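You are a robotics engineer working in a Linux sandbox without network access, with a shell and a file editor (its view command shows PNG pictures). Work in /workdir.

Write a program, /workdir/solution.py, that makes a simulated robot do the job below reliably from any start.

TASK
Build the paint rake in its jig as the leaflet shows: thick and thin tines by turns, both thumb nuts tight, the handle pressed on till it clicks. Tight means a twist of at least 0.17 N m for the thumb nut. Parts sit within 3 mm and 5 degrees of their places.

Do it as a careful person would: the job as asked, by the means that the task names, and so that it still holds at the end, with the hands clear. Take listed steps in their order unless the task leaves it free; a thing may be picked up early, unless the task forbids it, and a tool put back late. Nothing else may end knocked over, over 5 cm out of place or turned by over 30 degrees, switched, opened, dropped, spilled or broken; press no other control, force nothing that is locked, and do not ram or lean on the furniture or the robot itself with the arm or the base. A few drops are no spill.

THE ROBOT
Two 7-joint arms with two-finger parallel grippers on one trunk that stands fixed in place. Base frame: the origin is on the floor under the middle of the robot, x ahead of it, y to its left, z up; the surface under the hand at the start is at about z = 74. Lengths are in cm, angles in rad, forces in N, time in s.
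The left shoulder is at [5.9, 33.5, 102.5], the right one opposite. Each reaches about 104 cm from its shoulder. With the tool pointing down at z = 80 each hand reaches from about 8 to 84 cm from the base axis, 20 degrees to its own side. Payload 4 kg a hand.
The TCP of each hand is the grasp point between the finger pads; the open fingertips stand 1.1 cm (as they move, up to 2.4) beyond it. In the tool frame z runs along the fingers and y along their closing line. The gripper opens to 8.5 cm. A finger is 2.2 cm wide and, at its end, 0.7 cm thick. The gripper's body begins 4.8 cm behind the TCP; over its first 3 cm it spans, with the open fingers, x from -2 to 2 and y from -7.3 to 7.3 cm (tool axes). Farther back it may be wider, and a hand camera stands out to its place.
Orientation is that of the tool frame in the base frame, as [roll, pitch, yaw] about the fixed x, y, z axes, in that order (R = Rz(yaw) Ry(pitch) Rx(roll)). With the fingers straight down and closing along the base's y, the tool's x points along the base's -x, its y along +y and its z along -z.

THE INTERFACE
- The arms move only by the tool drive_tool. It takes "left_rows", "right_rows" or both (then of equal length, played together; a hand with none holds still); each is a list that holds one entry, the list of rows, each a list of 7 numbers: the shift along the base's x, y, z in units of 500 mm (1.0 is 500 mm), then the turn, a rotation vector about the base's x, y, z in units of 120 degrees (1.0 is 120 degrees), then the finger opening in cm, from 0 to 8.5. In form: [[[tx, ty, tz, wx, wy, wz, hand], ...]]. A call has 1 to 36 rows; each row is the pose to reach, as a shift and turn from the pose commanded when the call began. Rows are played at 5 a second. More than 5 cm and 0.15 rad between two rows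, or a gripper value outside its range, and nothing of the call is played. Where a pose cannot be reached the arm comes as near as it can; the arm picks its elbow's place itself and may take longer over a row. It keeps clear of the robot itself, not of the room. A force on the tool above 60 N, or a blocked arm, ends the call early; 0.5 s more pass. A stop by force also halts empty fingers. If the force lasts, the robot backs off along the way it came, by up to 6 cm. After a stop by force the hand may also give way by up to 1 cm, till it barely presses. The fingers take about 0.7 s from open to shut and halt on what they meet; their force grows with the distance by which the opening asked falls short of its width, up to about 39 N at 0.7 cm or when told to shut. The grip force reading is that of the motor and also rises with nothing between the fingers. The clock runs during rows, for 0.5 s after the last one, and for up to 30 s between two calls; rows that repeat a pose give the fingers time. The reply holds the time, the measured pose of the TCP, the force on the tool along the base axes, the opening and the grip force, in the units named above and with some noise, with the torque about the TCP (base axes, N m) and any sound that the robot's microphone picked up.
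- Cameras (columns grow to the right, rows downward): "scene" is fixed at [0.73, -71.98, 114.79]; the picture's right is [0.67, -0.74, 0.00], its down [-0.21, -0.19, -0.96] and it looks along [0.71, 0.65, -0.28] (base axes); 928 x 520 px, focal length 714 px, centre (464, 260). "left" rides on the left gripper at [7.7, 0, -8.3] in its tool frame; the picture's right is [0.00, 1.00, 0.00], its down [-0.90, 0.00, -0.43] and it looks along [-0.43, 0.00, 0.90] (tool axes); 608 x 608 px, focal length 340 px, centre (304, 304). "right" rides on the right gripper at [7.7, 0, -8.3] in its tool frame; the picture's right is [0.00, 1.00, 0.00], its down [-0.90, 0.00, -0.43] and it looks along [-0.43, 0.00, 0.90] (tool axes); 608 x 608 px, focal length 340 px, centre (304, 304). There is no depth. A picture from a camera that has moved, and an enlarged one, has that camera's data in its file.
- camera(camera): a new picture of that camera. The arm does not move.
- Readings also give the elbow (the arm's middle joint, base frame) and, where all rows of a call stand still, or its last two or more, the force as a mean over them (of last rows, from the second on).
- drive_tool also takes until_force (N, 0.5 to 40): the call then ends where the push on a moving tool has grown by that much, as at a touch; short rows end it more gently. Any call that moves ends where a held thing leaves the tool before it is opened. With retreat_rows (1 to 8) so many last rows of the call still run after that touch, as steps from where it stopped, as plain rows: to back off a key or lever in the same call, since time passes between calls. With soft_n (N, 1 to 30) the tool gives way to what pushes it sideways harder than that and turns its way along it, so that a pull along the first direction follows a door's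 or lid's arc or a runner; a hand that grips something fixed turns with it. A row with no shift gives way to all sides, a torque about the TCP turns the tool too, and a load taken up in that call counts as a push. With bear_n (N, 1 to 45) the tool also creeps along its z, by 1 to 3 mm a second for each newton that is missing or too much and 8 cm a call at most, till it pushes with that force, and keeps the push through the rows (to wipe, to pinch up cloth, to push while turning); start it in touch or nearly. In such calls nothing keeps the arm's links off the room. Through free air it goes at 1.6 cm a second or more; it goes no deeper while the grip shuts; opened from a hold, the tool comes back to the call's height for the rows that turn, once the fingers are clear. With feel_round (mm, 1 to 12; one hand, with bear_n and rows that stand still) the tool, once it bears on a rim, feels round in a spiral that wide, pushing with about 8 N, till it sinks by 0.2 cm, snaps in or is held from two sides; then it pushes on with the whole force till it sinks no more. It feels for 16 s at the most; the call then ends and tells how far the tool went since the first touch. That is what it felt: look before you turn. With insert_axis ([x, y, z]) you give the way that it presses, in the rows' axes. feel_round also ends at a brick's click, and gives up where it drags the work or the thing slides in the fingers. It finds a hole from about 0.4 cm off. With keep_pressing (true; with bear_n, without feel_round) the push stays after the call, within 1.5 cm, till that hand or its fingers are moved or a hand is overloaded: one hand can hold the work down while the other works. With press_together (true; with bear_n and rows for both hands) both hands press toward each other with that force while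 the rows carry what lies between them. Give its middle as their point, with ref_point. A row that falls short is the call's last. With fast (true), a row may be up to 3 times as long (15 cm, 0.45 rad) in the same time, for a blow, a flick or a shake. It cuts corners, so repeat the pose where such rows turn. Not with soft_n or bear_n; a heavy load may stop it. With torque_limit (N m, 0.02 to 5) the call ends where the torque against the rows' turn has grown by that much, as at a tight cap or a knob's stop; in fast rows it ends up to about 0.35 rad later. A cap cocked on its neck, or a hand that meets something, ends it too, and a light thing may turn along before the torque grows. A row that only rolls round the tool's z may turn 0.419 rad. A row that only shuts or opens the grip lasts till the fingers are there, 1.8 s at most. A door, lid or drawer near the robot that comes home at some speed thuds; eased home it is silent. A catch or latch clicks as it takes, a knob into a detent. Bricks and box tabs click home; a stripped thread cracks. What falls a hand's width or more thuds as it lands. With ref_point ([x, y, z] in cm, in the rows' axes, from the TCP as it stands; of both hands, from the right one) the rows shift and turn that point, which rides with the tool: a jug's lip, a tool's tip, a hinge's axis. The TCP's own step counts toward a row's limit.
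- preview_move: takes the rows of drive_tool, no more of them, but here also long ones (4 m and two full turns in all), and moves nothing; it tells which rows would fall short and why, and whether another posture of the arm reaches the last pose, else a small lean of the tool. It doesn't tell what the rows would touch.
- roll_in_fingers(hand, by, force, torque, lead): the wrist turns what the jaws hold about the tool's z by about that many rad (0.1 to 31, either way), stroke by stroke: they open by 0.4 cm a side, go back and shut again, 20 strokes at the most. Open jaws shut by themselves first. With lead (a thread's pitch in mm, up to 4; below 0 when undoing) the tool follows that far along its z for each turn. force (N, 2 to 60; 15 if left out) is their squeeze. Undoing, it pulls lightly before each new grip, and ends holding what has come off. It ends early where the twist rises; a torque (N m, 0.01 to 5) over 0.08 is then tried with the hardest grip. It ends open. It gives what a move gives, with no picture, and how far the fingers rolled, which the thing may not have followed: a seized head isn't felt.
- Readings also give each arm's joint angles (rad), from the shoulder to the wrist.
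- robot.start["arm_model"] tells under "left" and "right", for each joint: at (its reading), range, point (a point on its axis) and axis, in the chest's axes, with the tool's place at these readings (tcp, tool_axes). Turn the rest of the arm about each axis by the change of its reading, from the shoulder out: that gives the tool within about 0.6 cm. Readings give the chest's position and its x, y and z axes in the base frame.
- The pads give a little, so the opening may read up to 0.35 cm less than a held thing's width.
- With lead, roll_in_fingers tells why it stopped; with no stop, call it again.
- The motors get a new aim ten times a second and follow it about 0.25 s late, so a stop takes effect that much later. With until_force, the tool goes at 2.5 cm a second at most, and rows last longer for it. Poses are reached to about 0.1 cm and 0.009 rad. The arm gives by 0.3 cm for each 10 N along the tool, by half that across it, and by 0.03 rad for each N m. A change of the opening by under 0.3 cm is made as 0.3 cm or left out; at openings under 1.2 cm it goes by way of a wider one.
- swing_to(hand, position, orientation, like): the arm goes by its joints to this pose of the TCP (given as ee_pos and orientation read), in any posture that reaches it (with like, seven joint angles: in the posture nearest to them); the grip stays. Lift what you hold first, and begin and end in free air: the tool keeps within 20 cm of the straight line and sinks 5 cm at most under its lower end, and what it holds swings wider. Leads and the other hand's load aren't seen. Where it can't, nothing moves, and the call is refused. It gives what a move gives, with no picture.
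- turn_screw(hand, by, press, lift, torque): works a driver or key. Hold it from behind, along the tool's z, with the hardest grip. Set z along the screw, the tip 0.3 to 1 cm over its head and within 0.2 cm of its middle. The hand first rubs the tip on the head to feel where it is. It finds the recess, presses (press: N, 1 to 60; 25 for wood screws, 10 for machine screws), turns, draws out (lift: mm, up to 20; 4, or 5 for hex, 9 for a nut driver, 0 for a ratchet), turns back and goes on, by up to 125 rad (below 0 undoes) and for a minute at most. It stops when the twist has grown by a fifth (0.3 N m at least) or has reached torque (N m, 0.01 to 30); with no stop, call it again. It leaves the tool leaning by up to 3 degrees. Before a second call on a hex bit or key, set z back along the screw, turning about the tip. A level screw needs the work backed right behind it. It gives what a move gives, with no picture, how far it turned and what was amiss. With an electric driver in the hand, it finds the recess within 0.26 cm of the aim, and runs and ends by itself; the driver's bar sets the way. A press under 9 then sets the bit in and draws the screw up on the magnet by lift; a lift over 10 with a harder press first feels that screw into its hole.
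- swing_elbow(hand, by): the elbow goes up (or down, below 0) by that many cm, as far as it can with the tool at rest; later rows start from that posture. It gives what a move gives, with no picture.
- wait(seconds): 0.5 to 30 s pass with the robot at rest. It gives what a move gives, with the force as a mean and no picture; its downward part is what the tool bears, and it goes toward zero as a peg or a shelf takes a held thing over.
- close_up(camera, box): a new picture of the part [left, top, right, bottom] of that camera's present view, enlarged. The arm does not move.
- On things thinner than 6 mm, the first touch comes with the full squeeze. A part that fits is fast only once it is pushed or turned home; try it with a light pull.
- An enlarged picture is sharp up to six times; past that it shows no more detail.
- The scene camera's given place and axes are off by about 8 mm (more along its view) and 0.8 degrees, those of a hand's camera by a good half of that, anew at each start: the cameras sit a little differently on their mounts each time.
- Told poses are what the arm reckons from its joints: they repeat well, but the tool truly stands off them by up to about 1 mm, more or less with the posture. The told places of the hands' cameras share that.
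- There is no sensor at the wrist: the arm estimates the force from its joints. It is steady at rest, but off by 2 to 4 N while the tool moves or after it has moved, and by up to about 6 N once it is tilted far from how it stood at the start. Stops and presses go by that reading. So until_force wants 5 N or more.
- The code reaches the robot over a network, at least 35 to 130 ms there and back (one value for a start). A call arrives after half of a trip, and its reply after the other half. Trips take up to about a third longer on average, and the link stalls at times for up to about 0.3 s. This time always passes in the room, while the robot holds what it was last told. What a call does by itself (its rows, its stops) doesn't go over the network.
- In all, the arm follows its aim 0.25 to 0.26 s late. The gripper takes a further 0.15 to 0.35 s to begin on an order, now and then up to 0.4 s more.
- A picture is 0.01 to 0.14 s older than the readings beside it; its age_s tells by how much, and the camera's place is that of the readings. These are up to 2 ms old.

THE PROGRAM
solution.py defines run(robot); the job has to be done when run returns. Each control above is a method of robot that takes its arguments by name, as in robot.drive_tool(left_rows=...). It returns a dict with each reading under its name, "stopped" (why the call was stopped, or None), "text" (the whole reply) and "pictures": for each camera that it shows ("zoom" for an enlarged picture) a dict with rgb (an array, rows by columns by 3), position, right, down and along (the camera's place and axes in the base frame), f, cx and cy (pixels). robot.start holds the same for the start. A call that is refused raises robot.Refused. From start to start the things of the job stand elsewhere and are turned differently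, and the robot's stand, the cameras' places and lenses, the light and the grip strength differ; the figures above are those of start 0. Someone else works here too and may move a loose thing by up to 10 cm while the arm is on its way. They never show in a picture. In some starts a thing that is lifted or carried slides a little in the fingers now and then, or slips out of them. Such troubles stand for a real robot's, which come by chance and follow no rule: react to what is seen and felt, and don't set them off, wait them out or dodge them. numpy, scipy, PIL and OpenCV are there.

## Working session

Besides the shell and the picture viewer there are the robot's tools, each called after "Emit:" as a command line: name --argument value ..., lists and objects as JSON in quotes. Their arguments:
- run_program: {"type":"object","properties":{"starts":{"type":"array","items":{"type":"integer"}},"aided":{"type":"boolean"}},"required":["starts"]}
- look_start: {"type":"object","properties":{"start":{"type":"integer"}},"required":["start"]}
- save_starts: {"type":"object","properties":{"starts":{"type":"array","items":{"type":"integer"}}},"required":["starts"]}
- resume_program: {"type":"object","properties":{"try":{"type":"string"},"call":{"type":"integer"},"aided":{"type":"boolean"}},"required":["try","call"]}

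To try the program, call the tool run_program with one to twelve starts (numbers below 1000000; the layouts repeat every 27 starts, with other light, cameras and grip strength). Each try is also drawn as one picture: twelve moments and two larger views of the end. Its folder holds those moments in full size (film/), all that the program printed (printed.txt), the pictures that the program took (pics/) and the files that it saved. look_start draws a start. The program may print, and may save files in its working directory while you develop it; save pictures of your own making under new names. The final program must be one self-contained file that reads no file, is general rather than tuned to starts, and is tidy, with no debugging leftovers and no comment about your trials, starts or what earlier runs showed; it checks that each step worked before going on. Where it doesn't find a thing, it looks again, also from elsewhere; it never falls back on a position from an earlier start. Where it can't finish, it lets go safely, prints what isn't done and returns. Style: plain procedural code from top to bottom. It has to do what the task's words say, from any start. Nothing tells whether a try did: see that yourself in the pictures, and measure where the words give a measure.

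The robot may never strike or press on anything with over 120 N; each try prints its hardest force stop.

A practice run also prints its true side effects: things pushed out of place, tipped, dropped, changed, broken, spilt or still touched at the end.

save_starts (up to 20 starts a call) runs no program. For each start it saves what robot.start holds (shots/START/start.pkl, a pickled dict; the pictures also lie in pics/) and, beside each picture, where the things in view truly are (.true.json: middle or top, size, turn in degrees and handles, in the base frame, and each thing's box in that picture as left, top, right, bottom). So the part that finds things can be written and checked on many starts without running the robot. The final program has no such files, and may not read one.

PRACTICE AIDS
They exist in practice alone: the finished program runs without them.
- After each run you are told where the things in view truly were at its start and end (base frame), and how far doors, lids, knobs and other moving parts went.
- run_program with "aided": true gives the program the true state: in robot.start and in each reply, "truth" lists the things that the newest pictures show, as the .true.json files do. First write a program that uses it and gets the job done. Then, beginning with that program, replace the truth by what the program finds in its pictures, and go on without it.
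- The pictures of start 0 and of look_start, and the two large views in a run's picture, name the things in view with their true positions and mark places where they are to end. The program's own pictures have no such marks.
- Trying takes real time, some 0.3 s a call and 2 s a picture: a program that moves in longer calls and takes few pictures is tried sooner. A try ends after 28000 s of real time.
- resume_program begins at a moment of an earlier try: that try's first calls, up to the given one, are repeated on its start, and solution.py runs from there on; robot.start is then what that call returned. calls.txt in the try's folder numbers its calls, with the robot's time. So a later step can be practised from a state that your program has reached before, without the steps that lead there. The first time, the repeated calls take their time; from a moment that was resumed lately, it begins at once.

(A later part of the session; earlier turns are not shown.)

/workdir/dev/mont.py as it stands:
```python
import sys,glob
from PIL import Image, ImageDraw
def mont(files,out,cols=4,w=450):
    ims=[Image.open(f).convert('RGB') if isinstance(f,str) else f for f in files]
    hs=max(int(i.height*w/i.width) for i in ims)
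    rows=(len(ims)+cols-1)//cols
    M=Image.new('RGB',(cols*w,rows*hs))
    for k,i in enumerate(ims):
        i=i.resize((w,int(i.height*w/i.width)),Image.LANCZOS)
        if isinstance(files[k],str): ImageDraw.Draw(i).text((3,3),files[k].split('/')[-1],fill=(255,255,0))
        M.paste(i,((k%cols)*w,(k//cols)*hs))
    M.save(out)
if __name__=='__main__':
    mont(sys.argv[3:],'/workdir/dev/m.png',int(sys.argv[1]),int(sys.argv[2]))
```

View /workdir/dev/m.png

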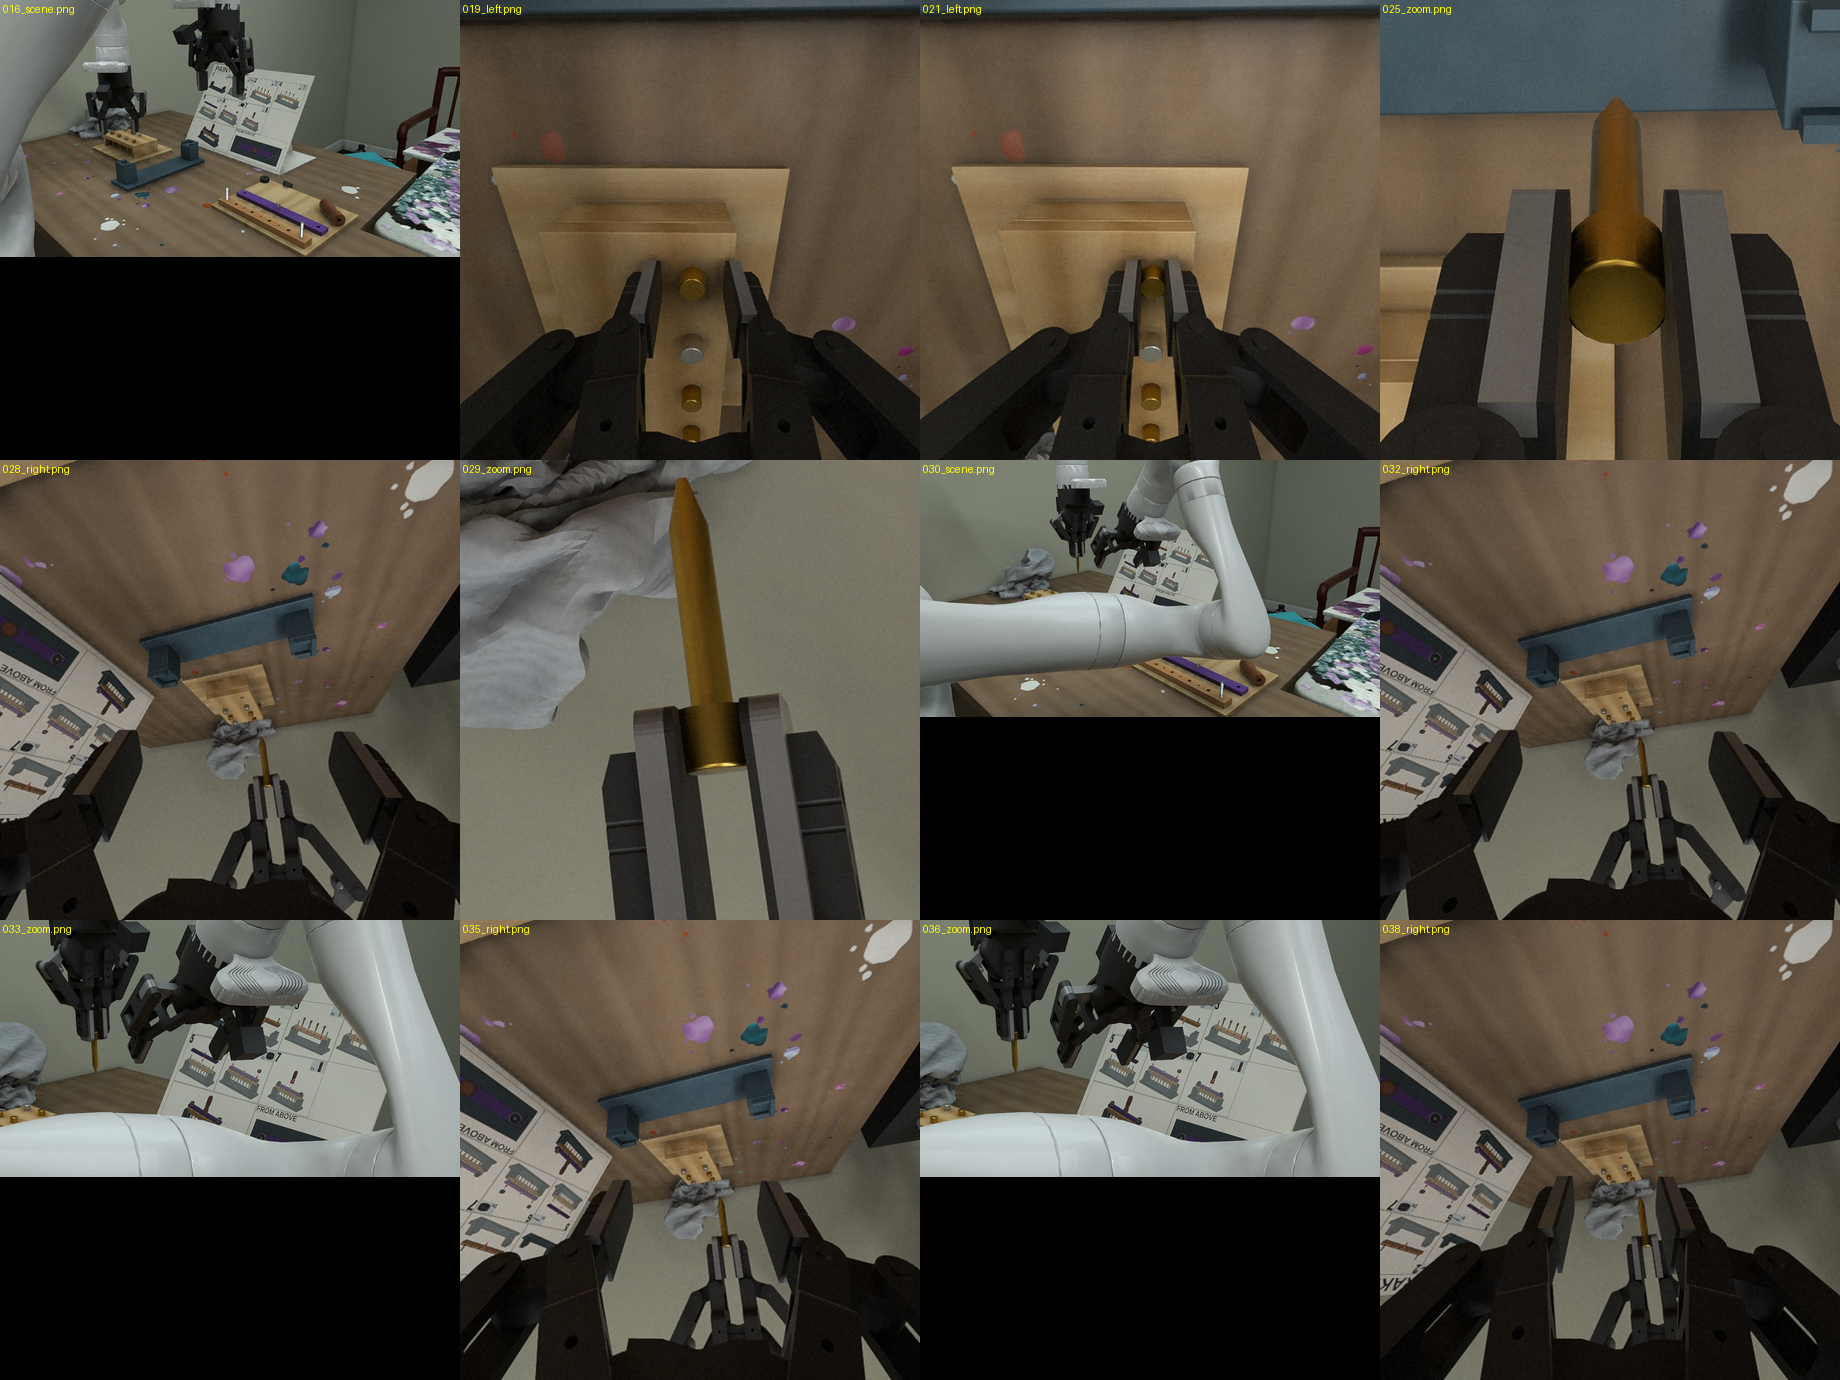

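```bash
cd /workdir; mkdir -p src; cat > src/10_motion.py <<'E'
# ---------------------------------------------------------------- small helpers

UP = np.array([0.0, 0.0, 1.0])
HANDS = ("left", "right")
SIDE = {"left": 1, "right": -1}
OTHER = {"left": "right", "right": "left"}


class Trouble(Exception):
    """A step could not be finished."""


def unit(v):
    v = np.asarray(v, float)
    return v / np.linalg.norm(v, axis=-1, keepdims=True)


def flat(v):
    return np.array([v[0], v[1], 0.0])


def at_height(p, z):
    return np.array([p[0], p[1], z])


def heading(angle):
    return np.array([np.cos(angle), np.sin(angle), 0.0])


def bearing(v):
    return np.arctan2(v[1], v[0])


def wrap(angle):
    return (angle + np.pi) % (2 * np.pi) - np.pi


def turn(vector):
    return Rotation.from_rotvec(vector).as_matrix()


def turn_between(r_from, r_to):
    return Rotation.from_matrix(r_to @ r_from.T).as_rotvec()


def swing(a, b):
    """The shortest turn that takes the unit vector a to b, as a rotation vector."""
    axis = np.cross(a, b)
    size = np.linalg.norm(axis)
    return axis / size * np.arctan2(size, np.dot(a, b)) if size > 1e-9 else np.zeros(3)


def frame(x, z):
    """Right-handed axes with the given z and with x as near to the given one as may be."""
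    z = unit(z)
    y = unit(np.cross(z, x))
    return np.column_stack([np.cross(y, z), y, z])


def pointing(yaw, z=-UP):
    """Tool axes: straight down with the camera's side toward yaw, then leant to point along z."""
    return turn(swing(-UP, unit(z))) @ frame(heading(yaw), -UP)


def leaning(toward, angle):
    """The direction that leans from straight down toward a bearing."""
    return heading(toward) * np.sin(angle) - UP * np.cos(angle)


# ---------------------------------------------------------------- the arms

WRIST_LENGTH = 31.0     # from the TCP back to the wrist's middle
ARM_REACH = 72.0        # from the shoulder to the wrist, with a margin
TWIST_LIMIT = 2.85      # of the last joint, with a margin

robot = None
now = {}                # the newest readings
asked = {}              # the opening that each hand was last told
shoulder = {}


def call(control, **arguments):
    reply = getattr(robot, control)(**arguments)
    now.update({k: v for k, v in reply.items() if k != "pictures"})
    return reply


def tool(hand):
    return np.array(now[hand + "_ee_pos"], float), Rotation.from_euler("xyz", now[hand + "_orientation"]).as_matrix()


def opening(hand):
    return now[hand + "_opening"]


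def force(hand):
    return np.array(now[hand + "_ft_force"], float)


def fingertips(gap):
    """How far the fingertips stand beyond the TCP at this opening."""
    return np.interp(gap, [0, 1.2, 2.5, 4, 6, 7.5, 8.5], [2.4, 2.39, 2.33, 2.17, 1.83, 1.43, 1.1])


def stretch(hand, p, r):
    return np.linalg.norm(p - WRIST_LENGTH * r[:, 2] - shoulder[hand])


def twist(hand, p, r):
    """The tool's roll, counted from the posture in which the last joint is at mid-range."""
    arm = p - WRIST_LENGTH * r[:, 2] - shoulder[hand]
    across = np.cross(UP, arm)
    neutral = frame(np.cross(r[:, 2], across), r[:, 2])
    return np.arctan2(-r[:, 0] @ neutral[:, 1], r[:, 0] @ neutral[:, 0])


def reachable(hand, p, r):
    return stretch(hand, p, r) < ARM_REACH and abs(twist(hand, p, r)) < TWIST_LIMIT


def row(shift, rotation, gap):
    return [*(np.asarray(shift) / 50), *(np.asarray(rotation) / np.radians(120)), float(gap)]


def drive(hand, shift=(0, 0, 0), rotation=(0, 0, 0), step=3.0, rest=0, **options):
    """One straight move from the pose last commanded, in rows of at most step cm."""
    shift, rotation = np.array(shift, float), np.array(rotation, float)
    n = min(int(max(np.linalg.norm(shift) / step, np.linalg.norm(rotation) / 0.12)) + 1, 36 - rest)
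    rows = [row(shift * k, rotation * k, asked[hand]) for k in np.minimum(np.arange(1, n + rest + 1) / n, 1)]
    return call("drive_tool", **{hand + "_rows": [rows]}, **options)


def set_fingers(hand, gap):
    asked[hand] = gap
    drive(hand)
    for _ in range(4):
        before = opening(hand)
        if abs(before - gap) < 0.2:
            break
        drive(hand)
        if abs(opening(hand) - before) < 0.05:
            break
    return opening(hand)


def path_to(hand, p, r, step):
    """Poses on a straight line to (p, r), rolling the way that keeps the last joint in range."""
    p0, r0 = tool(hand)
    joint = -SIDE[hand] * now[hand + "_joint angles"][6]
    start = joint + wrap(twist(hand, p0, r0) - joint)
    lean = swing(r0[:, 2], r[:, 2])
    roll = -turn_between(turn(lean) @ r0, r) @ r[:, 2]
    if np.linalg.norm(lean) > 0.05 or abs(roll) > 0.3:
        angle = start
        for k in np.linspace(0, 1, 21)[1:]:
            rk = turn(lean * k) @ r0 @ turn(-UP * roll * k)
            angle += wrap(twist(hand, p0 + (p - p0) * k, rk) - angle)
        roll -= 2 * np.pi * np.round(angle / (2 * np.pi))
    n = int(max(np.linalg.norm(p - p0) / step, (np.linalg.norm(lean) + abs(roll)) / 0.14)) + 1
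    return [(p0 + (p - p0) * k, turn(lean * k) @ r0 @ turn(-UP * roll * k)) for k in np.arange(1, n + 1) / n]


def go(hand, p, r=None, gap=None, step=4.0):
    """Move the tool straight to a pose; tells whether it got there."""
    p = np.asarray(p, float)
    r = tool(hand)[1] if r is None else r
    if gap is not None:
        asked[hand] = gap
    poses = [tool(hand)] + path_to(hand, p, r, step)
    for first in range(0, len(poses) - 1, 20):
        p0, r0 = poses[first]
        rows = [row(pk - p0, turn_between(r0, rk), asked[hand]) for pk, rk in poses[first + 1:first + 21]]
        if call("drive_tool", **{hand + "_rows": [rows]})["stopped"]:
            return False
    p1, r1 = tool(hand)
    return np.linalg.norm(p1 - p) < 0.6 and np.linalg.norm(turn_between(r1, r)) < 0.05


def settle(hand, p, r, points=((0, 0, 0),), within=0.05, tries=8):
    """Nudge the tool till the given points of its frame are where the pose (p, r) has them."""
    points = np.array(points, float)
    for k in range(tries + 1):
        p1, r1 = tool(hand)
        miss = np.linalg.norm(((p1 - p) + points @ (r1 - r).T) * [1, 1, 0.4], axis=1).max()
        if miss < within * (1 + 0.08 * k) or k == tries:
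            return miss
        rotation = turn_between(r1, r)
        middle = points.mean(axis=0)
        gain = 1.0 if miss > 0.2 else 0.7
        drive(hand, gain * (p + r @ middle - p1 - turn(rotation) @ r1 @ middle), gain * rotation)
E
cat > src/00_head.py <<'E'
"""Build the paint rake in its jig: spine, thick tines, thin tines, clamp bar, thumb nuts, handle."""

import cv2
import numpy as np
from scipy import ndimage
from scipy.optimize import least_squares
from scipy.spatial.transform import Rotation


E
cat > dev/t1.py <<'E'

import pickle
LOG=[]
def snap(h,box=None):
    r=call('camera',camera=h) if box is None else call('close_up',camera=h,box=box)
    pic=list(r['pictures'].values())[0]
    LOG.append(dict(hand=h,pic=dict(pic),pose=tool(h) if h!='scene' else None,q=now.get(h+'_joint angles')))
def zoom(h,P,half):
    p,R=tool(h); o=p+R@[7.7,0,-8.3]; A=R@np.array([[0,1,0],[-.903,0,-.43],[-.43,0,.903]]).T
    q=(np.array(P)-o)@A; uv=q[:2]/q[2]*340+304; r=min(max(half/q[2]*340,50),303)
    uv=np.clip(uv,r,608-r)
    return snap(h,[int(uv[0]-r),int(uv[1]-r),int(uv[0]+r),int(uv[1]+r)])
def st(h,tag=''):
    p,r=tool(h)
    extra=[l for l in now['text'].split('\n') if not l.startswith(('left_','right_','chest','t:')) and 'joints allow' not in l]
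    print(tag,h,p,now[h+'_orientation'],'F',now[h+'_ft_force'],'M',now[h+'_moment'],'op',opening(h),'tw %.2f'%twist(h,p,r),now[h+'_joint angles'][6],now['t'],extra)
def begin(bot):
    global robot
    robot=bot
    now.update({k:v for k,v in bot.start.items() if k!='pictures'})
    for h in HANDS:
        asked[h]=8.5 if opening(h)>8.3 else (0 if now[h+'_finger_force']>10 else opening(h))
        shoulder[h]=np.array([5.9,33.5*SIDE[h],102.5])
E
cat src/00_head.py src/10_motion.py dev/t1.py > solution.py; cat >> solution.py <<'E'
def run(bot):
    begin(bot)
    h='left'
    go('right',[40,-35,104],pointing(np.radians(90)));st('right')
    a=np.radians(173.4-180);J=np.array([60.5,6.4,0])
    go(h,J+[0,0,90],pointing(a));st(h)
    go(h,J+[0,0,78],pointing(a));print(settle(h,J+[0,0,78],pointing(a)));st(h)
    snap(h)
    drive(h,[0,0,-2.45],step=0.5,until_force=8);st(h)
    set_fingers(h,0);st(h)
    snap('scene')
    go(h,[42,3,75.55],pointing(a),step=1);st(h)
    drive(h,[0,-3,0],[0,0,-np.pi/2-a],step=1);st(h)
    set_fingers(h,8.5);st(h)
    drive(h,[0,0,15]);st(h)
    snap(h)
    go(h,[42,4,98],pointing(np.radians(-90)));snap(h)
    go(h,[42,0,98],pointing(np.radians(0)));snap(h)
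    go(h,[42,30,98],pointing(np.radians(0)))
    # fingertip length by touch
    h='right'
    go(h,[35,-25,82],pointing(0))
    for op in (8.5,7.5,6,4,2.5,1.2,0):
        set_fingers(h,op); go(h,[35,-25,77.5]); drive(h,[0,0,-3],step=0.1,until_force=6); st(h,str(op)); drive(h,[0,0,2])
    go(h,[40,-35,104],pointing(np.radians(90)),gap=8.5);st('right')
    snap('scene')
    pickle.dump(LOG,open('log.pkl','wb'))
E
```

```text
(no output)
```

Emit:
run_program --starts '[0]'

```text
start 0: the program ran to its end; ended at 92 s after 51 calls; force stops 0; side effects: none; picture: runs/007_start0/film.png
truly, at the start (base frame, cm): rake jig middle [60.5, 6.4, 77.3], turned 173.0 degrees; rake spine middle [53.3, -31.8, 77.1], turned -93.0 degrees; thick tine middle [57.5, 21.4, 77.6], turned -90.0 degrees; thin tine middle [62.5, 34.6, 77.6], turned -90.0 degrees; thick tine middle [57.5, 34.6, 77.6], turned -90.0 degrees; thin tine middle [62.5, 25.8, 77.6], turned -90.0 degrees; thick tine middle [62.5, 30.2, 77.6], turned -90.0 degrees; thin tine middle [57.5, 25.8, 77.6], turned -90.0 degrees; thick tine middle [57.5, 30.2, 77.6], turned -90.0 degrees; clamp bar middle [59.1, -32.2, 76.1], turned -93.0 degrees; thumb nut middle [69.7, -20.4, 75.5], turned -20.0 degrees; thumb nut middle [71.7, -26.3, 75.2], turned -156.0 degrees; rake handle middle [65.2, -41.7, 76.3], turned 52.0 degrees; parts board middle [60.5, 28.0, 76.5], turned -90.0 degrees; parts board middle [60.8, -32.3, 74.4], turned -93.0 degrees; paint-stained t-shirt middle [66.0, 53.5, 79.4], its own corners (two of the hem, then the upper outer ends) [[68.1, 62.9, 74.2], [67.7, 59.2, 74.1], [58.2, 63.3, 76.1], [64.4, 63.0, 74.2]], the middle of its top edge [66.2, 48.6, 83.9], 12%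 lying open
truly, at the end (base frame, cm): rake jig middle [42.0, -0.5, 77.3], turned 101.0 degrees; rake spine middle [53.3, -31.8, 77.1], turned -93.0 degrees; thick tine middle [57.5, 21.4, 77.6], turned -90.0 degrees; thin tine middle [62.5, 34.6, 77.6], turned -90.0 degrees; thick tine middle [57.5, 34.6, 77.6], turned -90.0 degrees; thin tine middle [62.5, 25.8, 77.6], turned -90.0 degrees; thick tine middle [62.5, 30.2, 77.6], turned -90.0 degrees; thin tine middle [57.5, 25.8, 77.6], turned -90.0 degrees; thick tine middle [57.5, 30.2, 77.6], turned -90.0 degrees; clamp bar middle [59.1, -32.2, 76.1], turned -93.0 degrees; thumb nut middle [69.7, -20.4, 75.5], turned -20.0 degrees; thumb nut middle [71.7, -26.3, 75.2], turned -156.0 degrees; rake handle middle [65.2, -41.7, 76.3], turned 52.0 degrees; parts board middle [60.5, 28.0, 76.5], turned -90.0 degrees; parts board middle [60.8, -32.3, 74.4], turned -93.0 degrees; paint-stained t-shirt middle [66.0, 53.5, 79.4], its own corners (two of the hem, then the upper outer ends) [[68.1, 62.9, 74.2], [67.7, 59.2, 74.1], [58.2, 63.3, 76.1], [64.4, 63.0, 74.2]], the middle of its top edge [66.2, 48.6, 83.9], 12% lying open
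7, -1.538] F [-2.4, 7.3, 1.5] M [0.06, -0.86, 0.74] op 8.5 tw -0.79 0.534 23.3 []
 left [41.86  0.34 75.17] [3.136, 0.005, -1.548] F [1.1, -0.1, 0.7] M [0.05, -0.02, -0.21] op 8.53 tw -0.80 0.539 25.1 []
 left [4.197e+01 1.000e-02 9.058e+01] [-3.142, -0.002, -1.564] F [1.2, -0.1, -2.6] M [-0.02, -0.04, -0.18] op 8.53 tw -0.82 0.628 27.1 []
8.5 right [ 35.05 -25.    75.09] [3.14, -0.003, 0.0] F [-0.3, 0.6, 1.7] M [-0.05, -0.12, -0.03] op 8.53 tw -0.29 -0.742 45.7 ["stopped in row 29 (right hand): the force on the tool changed by as much as was asked; the commanded pose now lies on the row's line, as far along as the tool got"]
7.5 right [ 35.08 -25.03  75.46] [3.14, -0.004, 0.0] F [-1.0, 0.3, 2.2] M [-0.01, -0.3, -0.03] op 7.52 tw -0.29 -0.733 54.0 ["stopped in row 25 (right hand): the force on the tool changed by as much as was asked; the commanded pose now lies on the row's line, as far along as the tool got"]
6 right [ 34.97 -24.96  75.91] [3.14, -0.003, 0.0] F [-0.5, -0.2, 1.5] M [0.04, -0.03, -0.03] op 6.05 tw -0.29 -0.726 61.8 ["stopped in row 20 (right hand): the force on the tool changed by as much as was asked; the commanded pose now lies on the row's line, as far along as the tool got"]
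4 right [ 34.99 -25.03  76.25] [3.14, -0.005, 0.0] F [-0.6, 0.3, 1.9] M [-0.02, -0.18, -0.05] op 4.03 tw -0.29 -0.717 68.8 ["stopped in row 16 (right hand): the force on the tool changed by as much as was asked; the commanded pose now lies on the row's line, as far along as the tool got"]
2.5 right [ 35.07 -24.95  76.4 ] [3.14, -0.005, 0.0] F [-0.4, 0.4, 2.9] M [0.04, -0.04, 0.04] op 2.52 tw -0.29 -0.712 75.4 ["stopped in row 15 (right hand): the force on the tool changed by as much as was asked; the commanded pose now lies on the row's line, as far along as the tool got"]
1.2 right [ 35.05 -24.98  76.44] [3.138, -0.007, 0.0] F [-0.7, -0.6, 2.4] M [0.13, -0.12, -0.11] op 1.22 tw -0.29 -0.709 81.8 ["stopped in row 14 (right hand): the force on the tool changed by as much as was asked; the commanded pose now lies on the row's line, as far along as the tool got"]
0 right [ 35.02 -24.94  76.37] [3.138, -0.007, 0.0] F [0.1, 1.7, 2.0] M [-0.14, 0.05, 0.01] op 0.0 tw -0.29 -0.707 88.0 ["stopped in row 13 (right hand): the force on the tool changed by as much as was asked; the commanded pose now lies on the row's line, as far along as the tool got"]
 right [ 40.02 -34.97 104.03] [3.138, 0.005, 1.573] F [-0.7, 2.0, -0.1] M [-0.33, -0.11, -0.12] op 8.53 tw 1.61 1.45 91.9 []
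```

```bash
cd /workdir; d=$(ls -d runs/* | tail -1); head -4 $d/printed.txt | cut -c1-220; python3 dev/mont.py 3 560 $(ls $d/pics/*.png | tail -n +4| head -12)
```

```text
 right [ 39.96 -35.   103.96] [-3.142, 0.005, 1.569] F [0.4, 1.3, 0.9] M [-0.07, -0.01, -0.09] op 8.53 tw 1.61 1.459 3.0 []
 left [60.45  6.39 90.03] [-3.14, 0.0, -0.117] F [0.2, 0.7, 0.5] M [0.0, -0.17, -0.05] op 8.53 tw 0.34 -0.288 8.9 []
0.04199999999999925
 left [60.51  6.36 77.98] [-3.14, 0.0, -0.115] F [0.9, 0.7, 0.5] M [-0.07, -0.01, 0.02] op 8.53 tw 0.35 -0.279 11.2 []
```

View /workdir/dev/m.png

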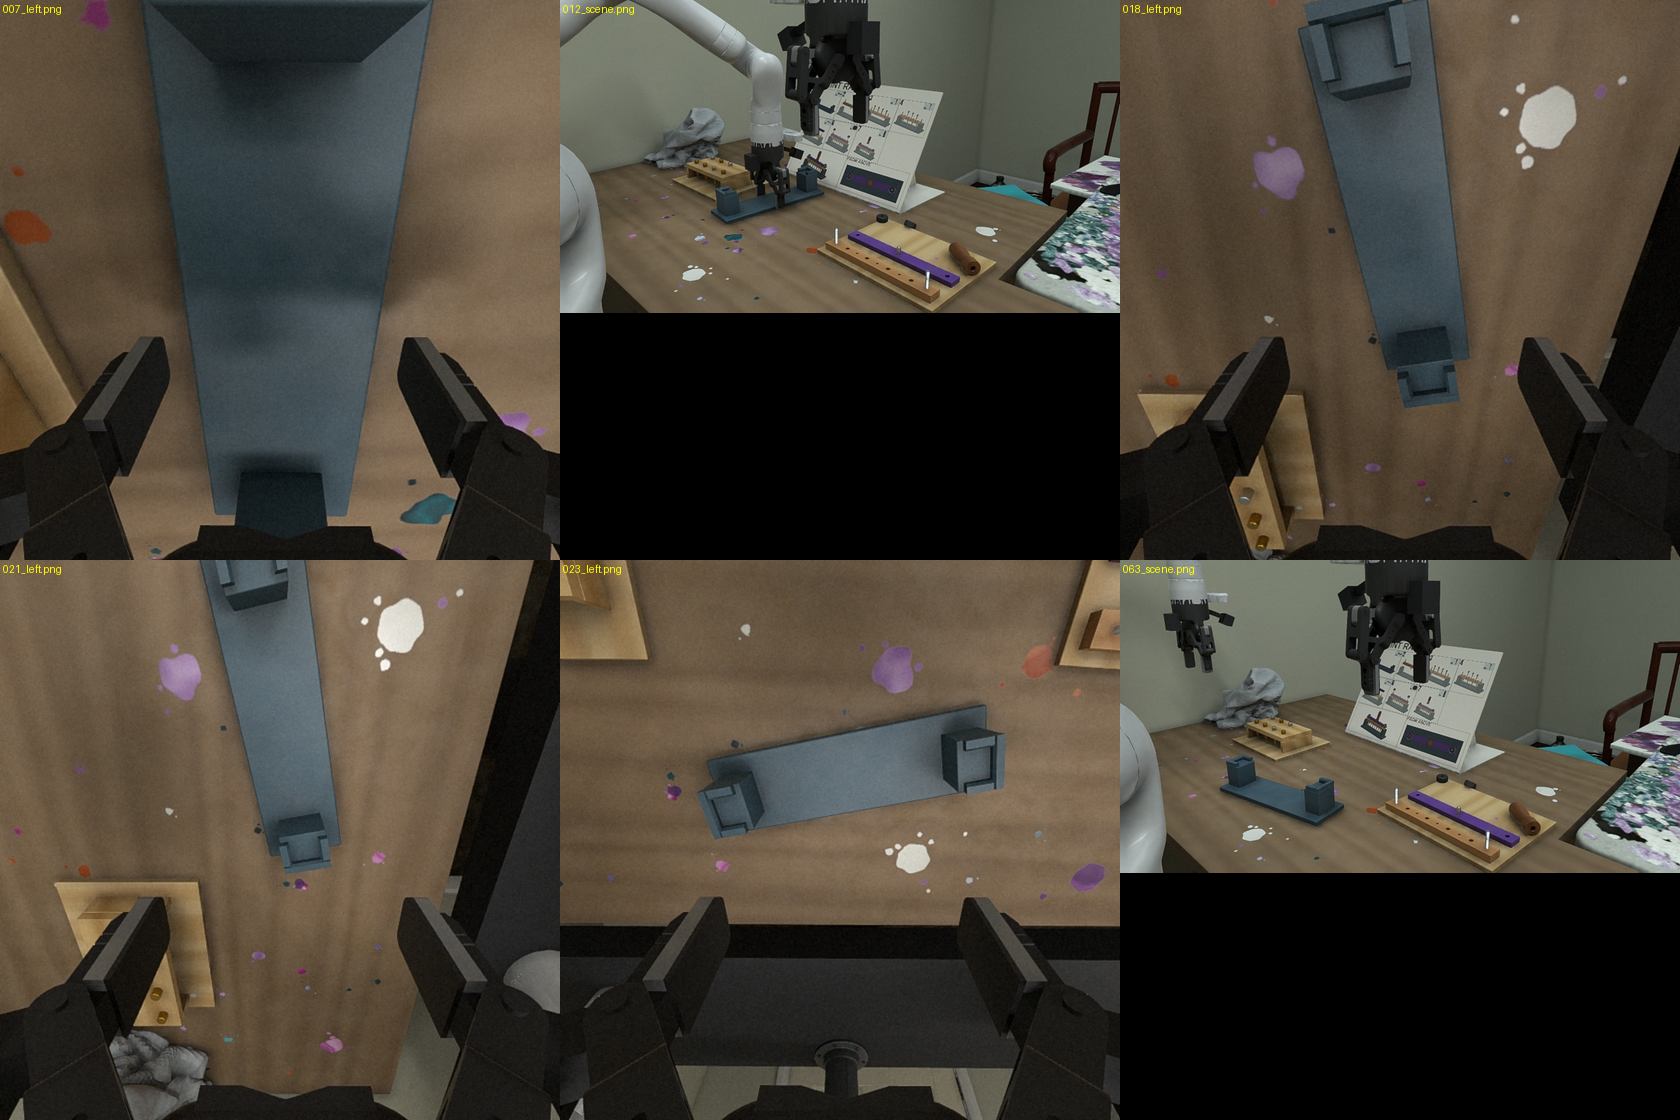

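```bash
cd /workdir; cat > dev/col.py <<'E'
import numpy as np, pickle, json, cv2
from PIL import Image, ImageDraw
pts={}
for s in range(27):
    d=pickle.load(open(f'shots/{s}/start.pkl','rb'))
    for h in ('left','right'):
        p=d['pictures'][h]; T=json.load(open(f'shots/{s}/pics/000_{h}.true.json'))['things']
        A=np.array([p['right'],p['down'],p['along']]).T
        im=cv2.blur(p['rgb'].astype(np.float32),(3,3))
        ref=np.median(im[20:200:4,150:450:4].reshape(-1,3),0)
        if h=='right': print(s,ref.round(),end='; ')
        def add(n,P):
            q=(np.array(P)-p['position'])@A; u,v=q[:2]/q[2]*p['f']+304
            if 5<u<600 and 5<v<345 or (210<u<400 and 345<v<520):
                c=im[int(v),int(u)]; l=np.log((c+2)/(ref+2)); pts.setdefault(n,[]).append([l[0]-l[1],l[1]-l[2],l.mean()])
        for x in np.arange(35,48,2):
            for y in np.arange(-40,40,7): add('table',[x,y,74])
        for t in T:
            c=np.array(t['centre']); 
            if 'yaw' not in t: continue
            a=np.radians(t['yaw']);U=np.array([np.cos(a),np.sin(a),0]);V=np.array([-U[1],U[0],0])
            if t['name']=='rake jig':
                for k in (-5,0,5): add('jig',np.r_[c[:2],75]+k*U)
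            if t['name']=='rake spine' and t['tilt']==0:
                for k in (-8.7,-6,-3.6,-1.2,1.2,3.6,6,8.7): add('spine',np.r_[c[:2],76.3]+k*U)
            if t['name']=='clamp bar':
                for k in (-8,-4,4,8): add('clamp',np.r_[c[:2],75.9]+k*U)
            if t['name']=='rake handle': 
                for k in (-2,0,2): add('handle',c+k*V)
            if t['name']=='thumb nut': add('nut',c)
            if t['name']=='parts board' and t['size'][2]<2:
                for k in np.arange(-11,12,2.): add('board',np.r_[c[:2],74.9]+k*U+V*np.sign(V[0])*2)
            if t['name']=='thick tine': add('brass',np.r_[c[:2],79.8])
            if t['name']=='thin tine': add('steel',np.r_[c[:2],79.8])
print()
for n,v in pts.items():
    v=np.array(v);print(n,len(v),'r/g',np.percentile(v[:,0],[5,25,50,75,95]).round(2),'g/b',np.percentile(v[:,1],[5,25,50,75,95]).round(2),'lum',np.percentile(v[:,2],[5,25,50,75,95]).round(2))
ims=[]
for s in (0,16,22,13):
    p=pickle.load(open(f'shots/{s}/start.pkl','rb'))['pictures']['right' if s!=13 else 'left']
    im=cv2.GaussianBlur(p['rgb'].astype(np.float32),(0,0),1);ref=np.median(im[20:200:4,350:450:4].reshape(-1,3),0)
    l=np.log((im+4)/(ref+4))[130:500]
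    ims.append(np.hstack([np.clip(128+(l[...,0]-l[...,1])*400,0,255),np.clip(128+(l[...,1]-l[...,2])*300,0,255),np.clip(128+l.mean(2)*110,0,255)]))
Image.fromarray(np.vstack(ims).astype(np.uint8)).resize((1500,1217)).save('dev/m.png')
E
python3 dev/col.py; grep -h -o '{"name": "leaflet[^}]*}' shots/*/pics/*.true.json | sort -u | head -30
```

```text
0 [107.  90.  72.]; 1 [125. 100.  78.]; 2 [111.  87.  64.]; 3 [147. 119.  92.]; 4 [117. 101.  79.]; 5 [142. 118.  90.]; 6 [141. 118.  93.]; 7 [110.  91.  68.]; 8 [125. 100.  73.]; 9 [115.  96.  75.]; 10 [118. 101.  80.]; 11 [138. 120.  97.]; 12 [128. 108.  87.]; 13 [143. 112.  84.]; 14 [134. 112.  89.]; 15 [119. 103.  89.]; 16 [79. 66. 51.]; 17 [127. 111.  90.]; 18 [147. 125.  97.]; 19 [127. 105.  81.]; 20 [119.  96.  74.]; 21 [113.  94.  71.]; 22 [51. 44. 33.]; 23 [122. 105.  85.]; 24 [113.  92.  69.]; 25 [114.  99.  79.]; 26 [115.  93.  72.]; 
table 2758 r/g [-0.03 -0.01  0.    0.01  0.02] g/b [-0.11 -0.01  0.    0.02  0.04] lum [-0.19 -0.04  0.01  0.06  0.15]
jig 127 r/g [-0.43 -0.4  -0.37 -0.34 -0.32] g/b [-0.33 -0.32 -0.31 -0.29 -0.29] lum [-0.3  -0.23 -0.15 -0.06  0.05]
brass 78 r/g [-0.01  0.02  0.05  0.07  0.11] g/b [0.21 0.51 0.63 0.74 0.9 ] lum [-0.54 -0.33 -0.19  0.    0.3 ]
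steel 55 r/g [-0.22 -0.2  -0.17 -0.06  0.02] g/b [-0.21 -0.2  -0.16 -0.02  0.14] lum [-0.27  0.01  0.24  0.44  0.68]
spine 175 r/g [0.07 0.09 0.1  0.11 0.12] g/b [0.09 0.11 0.13 0.15 0.17] lum [0.1  0.14 0.18 0.22 0.28]
clamp 89 r/g [0.04 0.07 0.1  0.12 0.13] g/b [-0.85 -0.82 -0.79 -0.74 -0.69] lum [-0.11 -0.07 -0.03  0.    0.07]
nut 50 r/g [-0.21 -0.19 -0.18 -0.15 -0.02] g/b [-0.23 -0.21 -0.2  -0.16  0.04] lum [-1.44 -0.97 -0.76 -0.68 -0.57]
board 215 r/g [-0.04 -0.04 -0.03 -0.    0.03] g/b [0.04 0.06 0.07 0.1  0.13] lum [-0.14  0.24  0.31  0.37  0.43]
handle 25 r/g [-0.    0.02  0.13  0.19  0.26] g/b [-0.06  0.05  0.11  0.16  0.24] lum [-0.97 -0.54 -0.34 -0.16  0.24]
{"name": "leaflet", "centre": [91.1, 4.9, 87.3], "size": [42.0, 19.3, 26.5], "yaw": -93.0, "tilt": 0, "foot_top_z": [74.0, 100.5], "box": [24, 426, 387, 608]}
{"name": "leaflet", "centre": [91.1, 4.9, 87.3], "size": [42.0, 19.3, 26.5], "yaw": -93.0, "tilt": 0, "foot_top_z": [74.0, 100.5], "box": [342, 411, 608, 608]}
{"name": "leaflet", "centre": [91.1, 4.9, 87.3], "size": [42.0, 19.3, 26.5], "yaw": -93.0, "tilt": 0, "foot_top_z": [74.0, 100.5], "box": [434, 125, 628, 284]}
```

View /workdir/dev/m.png

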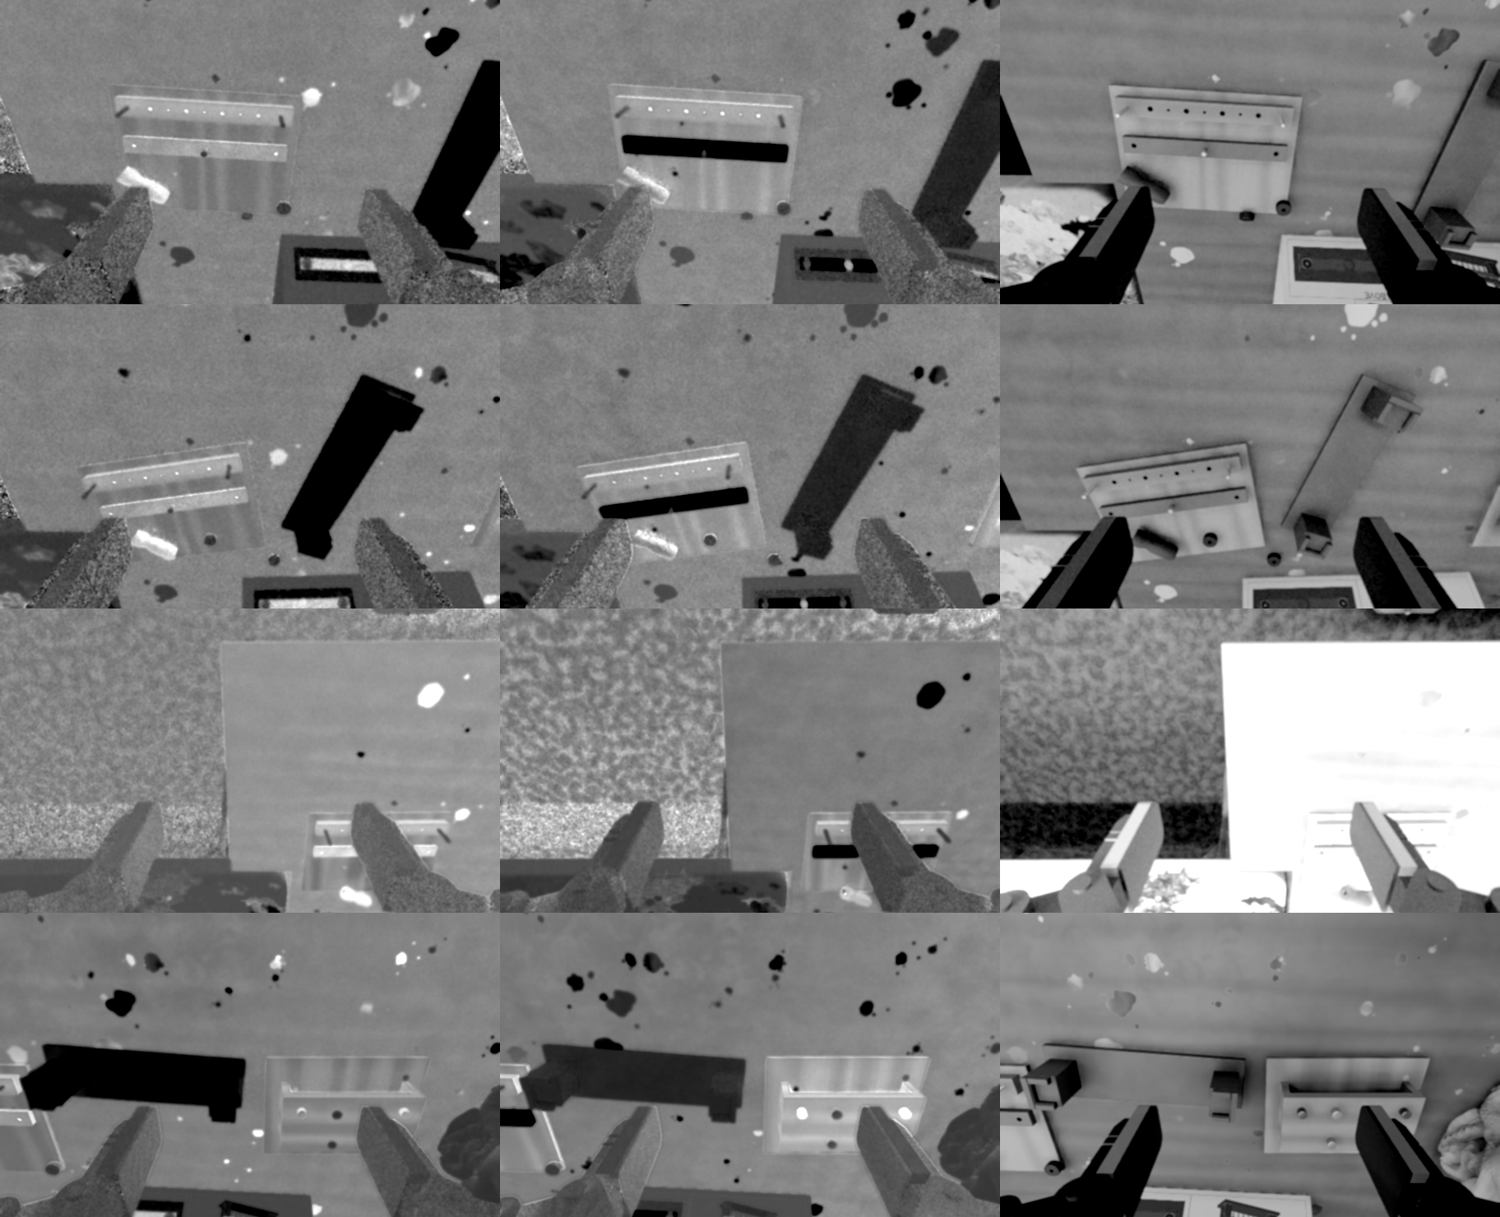

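```bash
cd /workdir; cat > src/20_camera.py <<'E'


# ---------------------------------------------------------------- the hand cameras

CAMERA_PLACE = np.array([7.7, 0.0, -8.3])       # in the tool frame
PICTURE = 608
mount = {hand: np.zeros(6) for hand in HANDS}   # shift and turn of each camera from where it is said to be
table = {"z": 74.0}
table_tint = {}                                 # the table's colour as each camera sees it


def gripper_boxes(gap):
    """The gripper's shape in the tool frame, as rows of [low corner, high corner]."""
    tip, half = fingertips(gap), gap / 2
    finger = [((-1.1, half, tip - 3.8), (1.1, half + 0.75, tip)),
              ((-1.1, half + 0.7, tip - 3.8), (1.1, half + 1.5, tip - 0.9)),
              ((-1.4, half, tip - 6.5), (1.4, half + 3.1, tip - 3.3)),
              ((-2.0, half + 0.3, -9.0), (2.0, 6.4 + gap / 9, tip - 5.6))]
    mirrored = [((lo[0], -hi[1], lo[2]), (hi[0], -lo[1], hi[2])) for lo, hi in finger]
    body = [((-2.0, -4.5, -9.0), (2.0, 4.5, -4.8)), ((-3.8, -4.5, -15.0), (3.8, 4.5, -7.0))]
    return np.array(finger + mirrored + body)


def aim_view(view, offset):
    """Set a view's place and axes from the told ones and the camera's offset on its mount."""
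    view["at"] = view["told_at"] + view["told_axes"] @ offset[:3]
    view["axes"] = view["told_axes"] @ turn(offset[3:])
    return view


def as_view(hand, picture):
    u, _, vt = np.linalg.svd(np.column_stack([picture["right"], picture["down"], picture["along"]]))
    view = {"hand": hand, "told_at": np.array(picture["position"], float), "told_axes": u @ vt, "f": picture["f"],
            "middle": np.array([picture["cx"], picture["cy"]]) - 0.5, "rgb": picture["rgb"],
            "tool": tool(hand), "gap": opening(hand), "blurred": {}}
    return aim_view(view, mount[hand])


def picture(hand):
    return as_view(hand, call("camera", camera=hand)["pictures"][hand])


def enlarged(hand, points, margin=1.0):
    """A picture of the part of the view that holds these points."""
    p, r = tool(hand)
    axes = r @ np.array([[0, 1, 0], [-0.903, 0, -0.43], [-0.43, 0, 0.903]]).T
    view = aim_view({"told_at": p + r @ CAMERA_PLACE, "told_axes": axes, "f": 340.0, "middle": PICTURE / 2}, mount[hand])
    points = np.atleast_2d(points)
    depth = np.maximum(depth_of(view, points), 3)
    uv = np.clip(project(view, points), 0, PICTURE)
    half = int(max(np.ptp(uv, axis=0).max() / 2 + margin * view["f"] / depth.min(), PICTURE / 12 + 1))
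    if half > 0.42 * PICTURE:
        return picture(hand)
    u, v = np.clip((uv.min(axis=0) + uv.max(axis=0)) / 2, half, PICTURE - half).astype(int).tolist()
    return as_view(hand, call("close_up", camera=hand, box=[u - half, v - half, u + half, v + half])["pictures"]["zoom"])


def depth_of(view, points):
    return (points - view["at"]) @ view["axes"][:, 2]


def project(view, points):
    q = (points - view["at"]) @ view["axes"]
    return q[..., :2] / np.maximum(q[..., 2:], 0.5) * view["f"] + view["middle"]


def rays(view, uv):
    flat_uv = (uv - view["middle"]) / view["f"]
    return unit(np.concatenate([flat_uv, np.ones_like(flat_uv[..., :1])], axis=-1) @ view["axes"].T)


def in_sight(view, points, margin=0.1):
    """Which points lie inside the picture and are not hidden by the gripper."""
    uv = project(view, points)
    seen = (depth_of(view, points) > 3) & (uv > 3).all(axis=-1) & (uv < PICTURE - 4).all(axis=-1)
    p, r = view["tool"]
    eye = (view["at"] - p) @ r
    line = ((points - view["at"]) @ r).astype(np.float32) + 1e-6
    for low, high in gripper_boxes(view["gap"]):
        a, b = (low - margin - eye) / line, (high + margin - eye) / line
        enter, leave = np.minimum(a, b).max(axis=-1), np.maximum(a, b).min(axis=-1)
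        seen &= (enter > leave) | (enter > 1) | (leave < 0)
    return seen


def blurred(view, sigma):
    sigma = round(sigma, 1)
    if sigma not in view["blurred"]:
        view["blurred"][sigma] = cv2.GaussianBlur(view["rgb"].astype(np.float32), (0, 0), sigma)
    return view["blurred"][sigma]


def sample(view, uv, sigma=0.7):
    uv = uv.astype(np.float32)
    return cv2.remap(blurred(view, sigma), uv[..., 0], uv[..., 1], cv2.INTER_LINEAR, borderMode=cv2.BORDER_REPLICATE)


def level_grid(middle, half, step):
    ticks = np.arange(-half, half + 1) * step
    x, y = np.meshgrid(ticks, ticks)
    return np.dstack([x, y, np.zeros_like(x)]) + middle


def viewpoint(hand, target, distance, yaw, z=-UP, slant=0.25):
    """A tool pose that has the target at that distance from the camera, slant rad off the tool's axis."""
    sight = np.array([-np.sin(slant), 0, np.cos(slant)])
    outward = bearing(target - shoulder[hand])
    for lean in np.arange(0, 0.9, 0.05):
        r = turn(swing(-UP, leaning(outward, lean))) @ pointing(yaw, z)
        p = target - r @ (CAMERA_PLACE + distance * sight)
        if stretch(hand, p, r) < ARM_REACH - 3:
            break
    return p, r


def match_patch(view, template, point, reach, least):
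    """Where in the view a level patch round the point looks like the template, or None."""
    step = 0.07
    area = sample(view, project(view, level_grid(point, len(template) // 2 + reach, step)))
    score = cv2.matchTemplate(area, template, cv2.TM_CCOEFF_NORMED)
    v, u = np.unravel_index(score.argmax(), score.shape)
    if score[v, u] < least or min(u, v) == 0 or max(u, v) == 2 * reach:
        return None
    q = score[v - 1:v + 2, u - 1:u + 2].astype(float)
    slope = np.array([q[1, 2] - q[1, 0], q[2, 1] - q[0, 1]]) / 2
    mixed = (q[2, 2] + q[0, 0] - q[0, 2] - q[2, 0]) / 4
    curve = np.array([[q[1, 2] + q[1, 0] - 2 * q[1, 1], mixed], [mixed, q[2, 1] + q[0, 1] - 2 * q[1, 1]]])
    if np.linalg.eigvalsh(curve)[1] > -0.003:
        return None
    shift = np.array([u, v]) - reach - np.linalg.solve(curve, slope)
    return project(view, point + np.append(shift * step, 0))


def landmarks(views, middle):
    """Corners and spots near table height, each with the view that shows it."""
    grid = level_grid(middle, 300, 0.1)
    marks = []
    for view in views[::2]:
        grey = cv2.GaussianBlur(sample(view, project(view, grid)).mean(axis=2), (0, 0), 1.2)
        mask = cv2.erode(in_sight(view, grid).astype(np.uint8), np.ones((21, 21)))
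        corners = cv2.goodFeaturesToTrack(grey, 70, 0.01, 12, mask=mask, blockSize=9)
        for u, v in [] if corners is None else corners[:, 0].astype(int):
            if all(np.linalg.norm(grid[v, u] - point) > 1 for point, _ in marks):
                marks.append((grid[v, u], view))
    return marks


def calibrate(hand, views, middle):
    """Find how the camera sits on its mount from landmarks seen in several views; gives the landmarks."""
    marks = landmarks(views, middle)
    offset = mount[hand].copy()
    for reach, least in ((22, 0.85), (6, 0.93), (3, 0.95)):
        uv, weight = np.zeros((len(marks), len(views), 2)), np.zeros((len(marks), len(views)))
        seen = [in_sight(view, np.array([point for point, _ in marks]), 0.4) for view in views]
        for i, (point, source) in enumerate(marks):
            template = sample(source, project(source, level_grid(point, 11, 0.07)))
            for k, view in enumerate(views):
                found = match_patch(view, template, point, reach, least) if seen[k][i] else None
                if found is not None:
                    uv[i, k], weight[i, k] = found, 1
        good = weight.sum(axis=1) >= 3
        if good.sum() < 10:
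            return None
        uv, weight, marks = uv[good], weight[good], [mark for mark, keep in zip(marks, good) if keep]

        def misses(trial):
            eyes = np.array([aim_view(view, trial)["at"] for view in views])
            lines = np.stack([rays(view, uv[:, k]) for k, view in enumerate(views)], axis=1)
            across = (np.eye(3) - lines[..., :, None] * lines[..., None, :]) * weight[..., None, None]
            points = np.linalg.solve(across.sum(axis=1), (across @ eyes[..., None]).sum(axis=1))[..., 0]
            return np.cross(points[:, None] - eyes, lines), points

        for scale in (0.2, 0.05, 0.03):
            offset = least_squares(lambda trial: misses(trial)[0][weight > 0].ravel(), offset, loss="cauchy",
                                   f_scale=scale, x_scale=[1, 1, 1, 0.02, 0.02, 0.02]).x
            miss, points = misses(offset)
            miss = np.linalg.norm(miss, axis=2)
            weight = (weight > 0) / (1 + (miss / (3 * scale)) ** 2)
        marks = [(point, source) for point, (_, source) in zip(points, marks)]
    if np.median(miss[weight > 0]) > 0.05:
        return None
    mount[hand] = offset
    return points
E
cat > src/25_survey.py <<'E'


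# ---------------------------------------------------------------- first look round

def park(hand):
    p = tool(hand)[0]
    if p[2] < 96:
        go(hand, at_height(p, 98))
    go(hand, [38, 40 * SIDE[hand], 102], pointing(-SIDE[hand] * np.pi / 2))


def tour(hand):
    """Pictures of this hand's half of the table from many sides; y and bearings are those of the right hand."""
    stops = [(62, -30, 36, 140, 0, 0), (52, -14, 30, 90, 0, 0), (58, -4, 38, 60, 60, 20), (68, -26, 38, 0, 0, 22),
             (56, -22, 28, -60, 0, 0), (58, -16, 32, -110, 30, 20), (60, -34, 34, -30, -70, 24),
             (48, -12, 30, 20, 170, 14), (64, -22, 34, 110, -30, 24)]
    mirror = -SIDE[hand]
    views = []
    for x, y, distance, yaw, toward, lean in stops:
        yaw, toward, lean = np.radians([yaw * mirror, toward * mirror, lean])
        target = np.array([x, y * mirror, table["z"]])
        go(hand, *viewpoint(hand, target, distance, yaw, leaning(toward, lean), 0.15), gap=8.5)
        views.append(picture(hand))
    return views
E
cat src/00_head.py src/10_motion.py src/20_camera.py src/25_survey.py dev/t1.py > solution.py; cat >> solution.py <<'E'
def run(bot):
    import time
    begin(bot)
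    out={}
    park('left')
    for h in ('right','left'):
        V=tour(h); st(h)
        park(h)
        t=time.time()
        P=calibrate(h,V,np.array([57,18*SIDE[h],74.3]))
        print(h,mount[h].round(4),None if P is None else (len(P),np.median(P[abs(P[:,2]-74)<.4,2]).round(3)),round(time.time()-t,1))
        for v in V: v['blurred']={}
        out[h]=V
    pickle.dump(out,open('survey.pkl','wb'))
E
```

```text
(no output)
```

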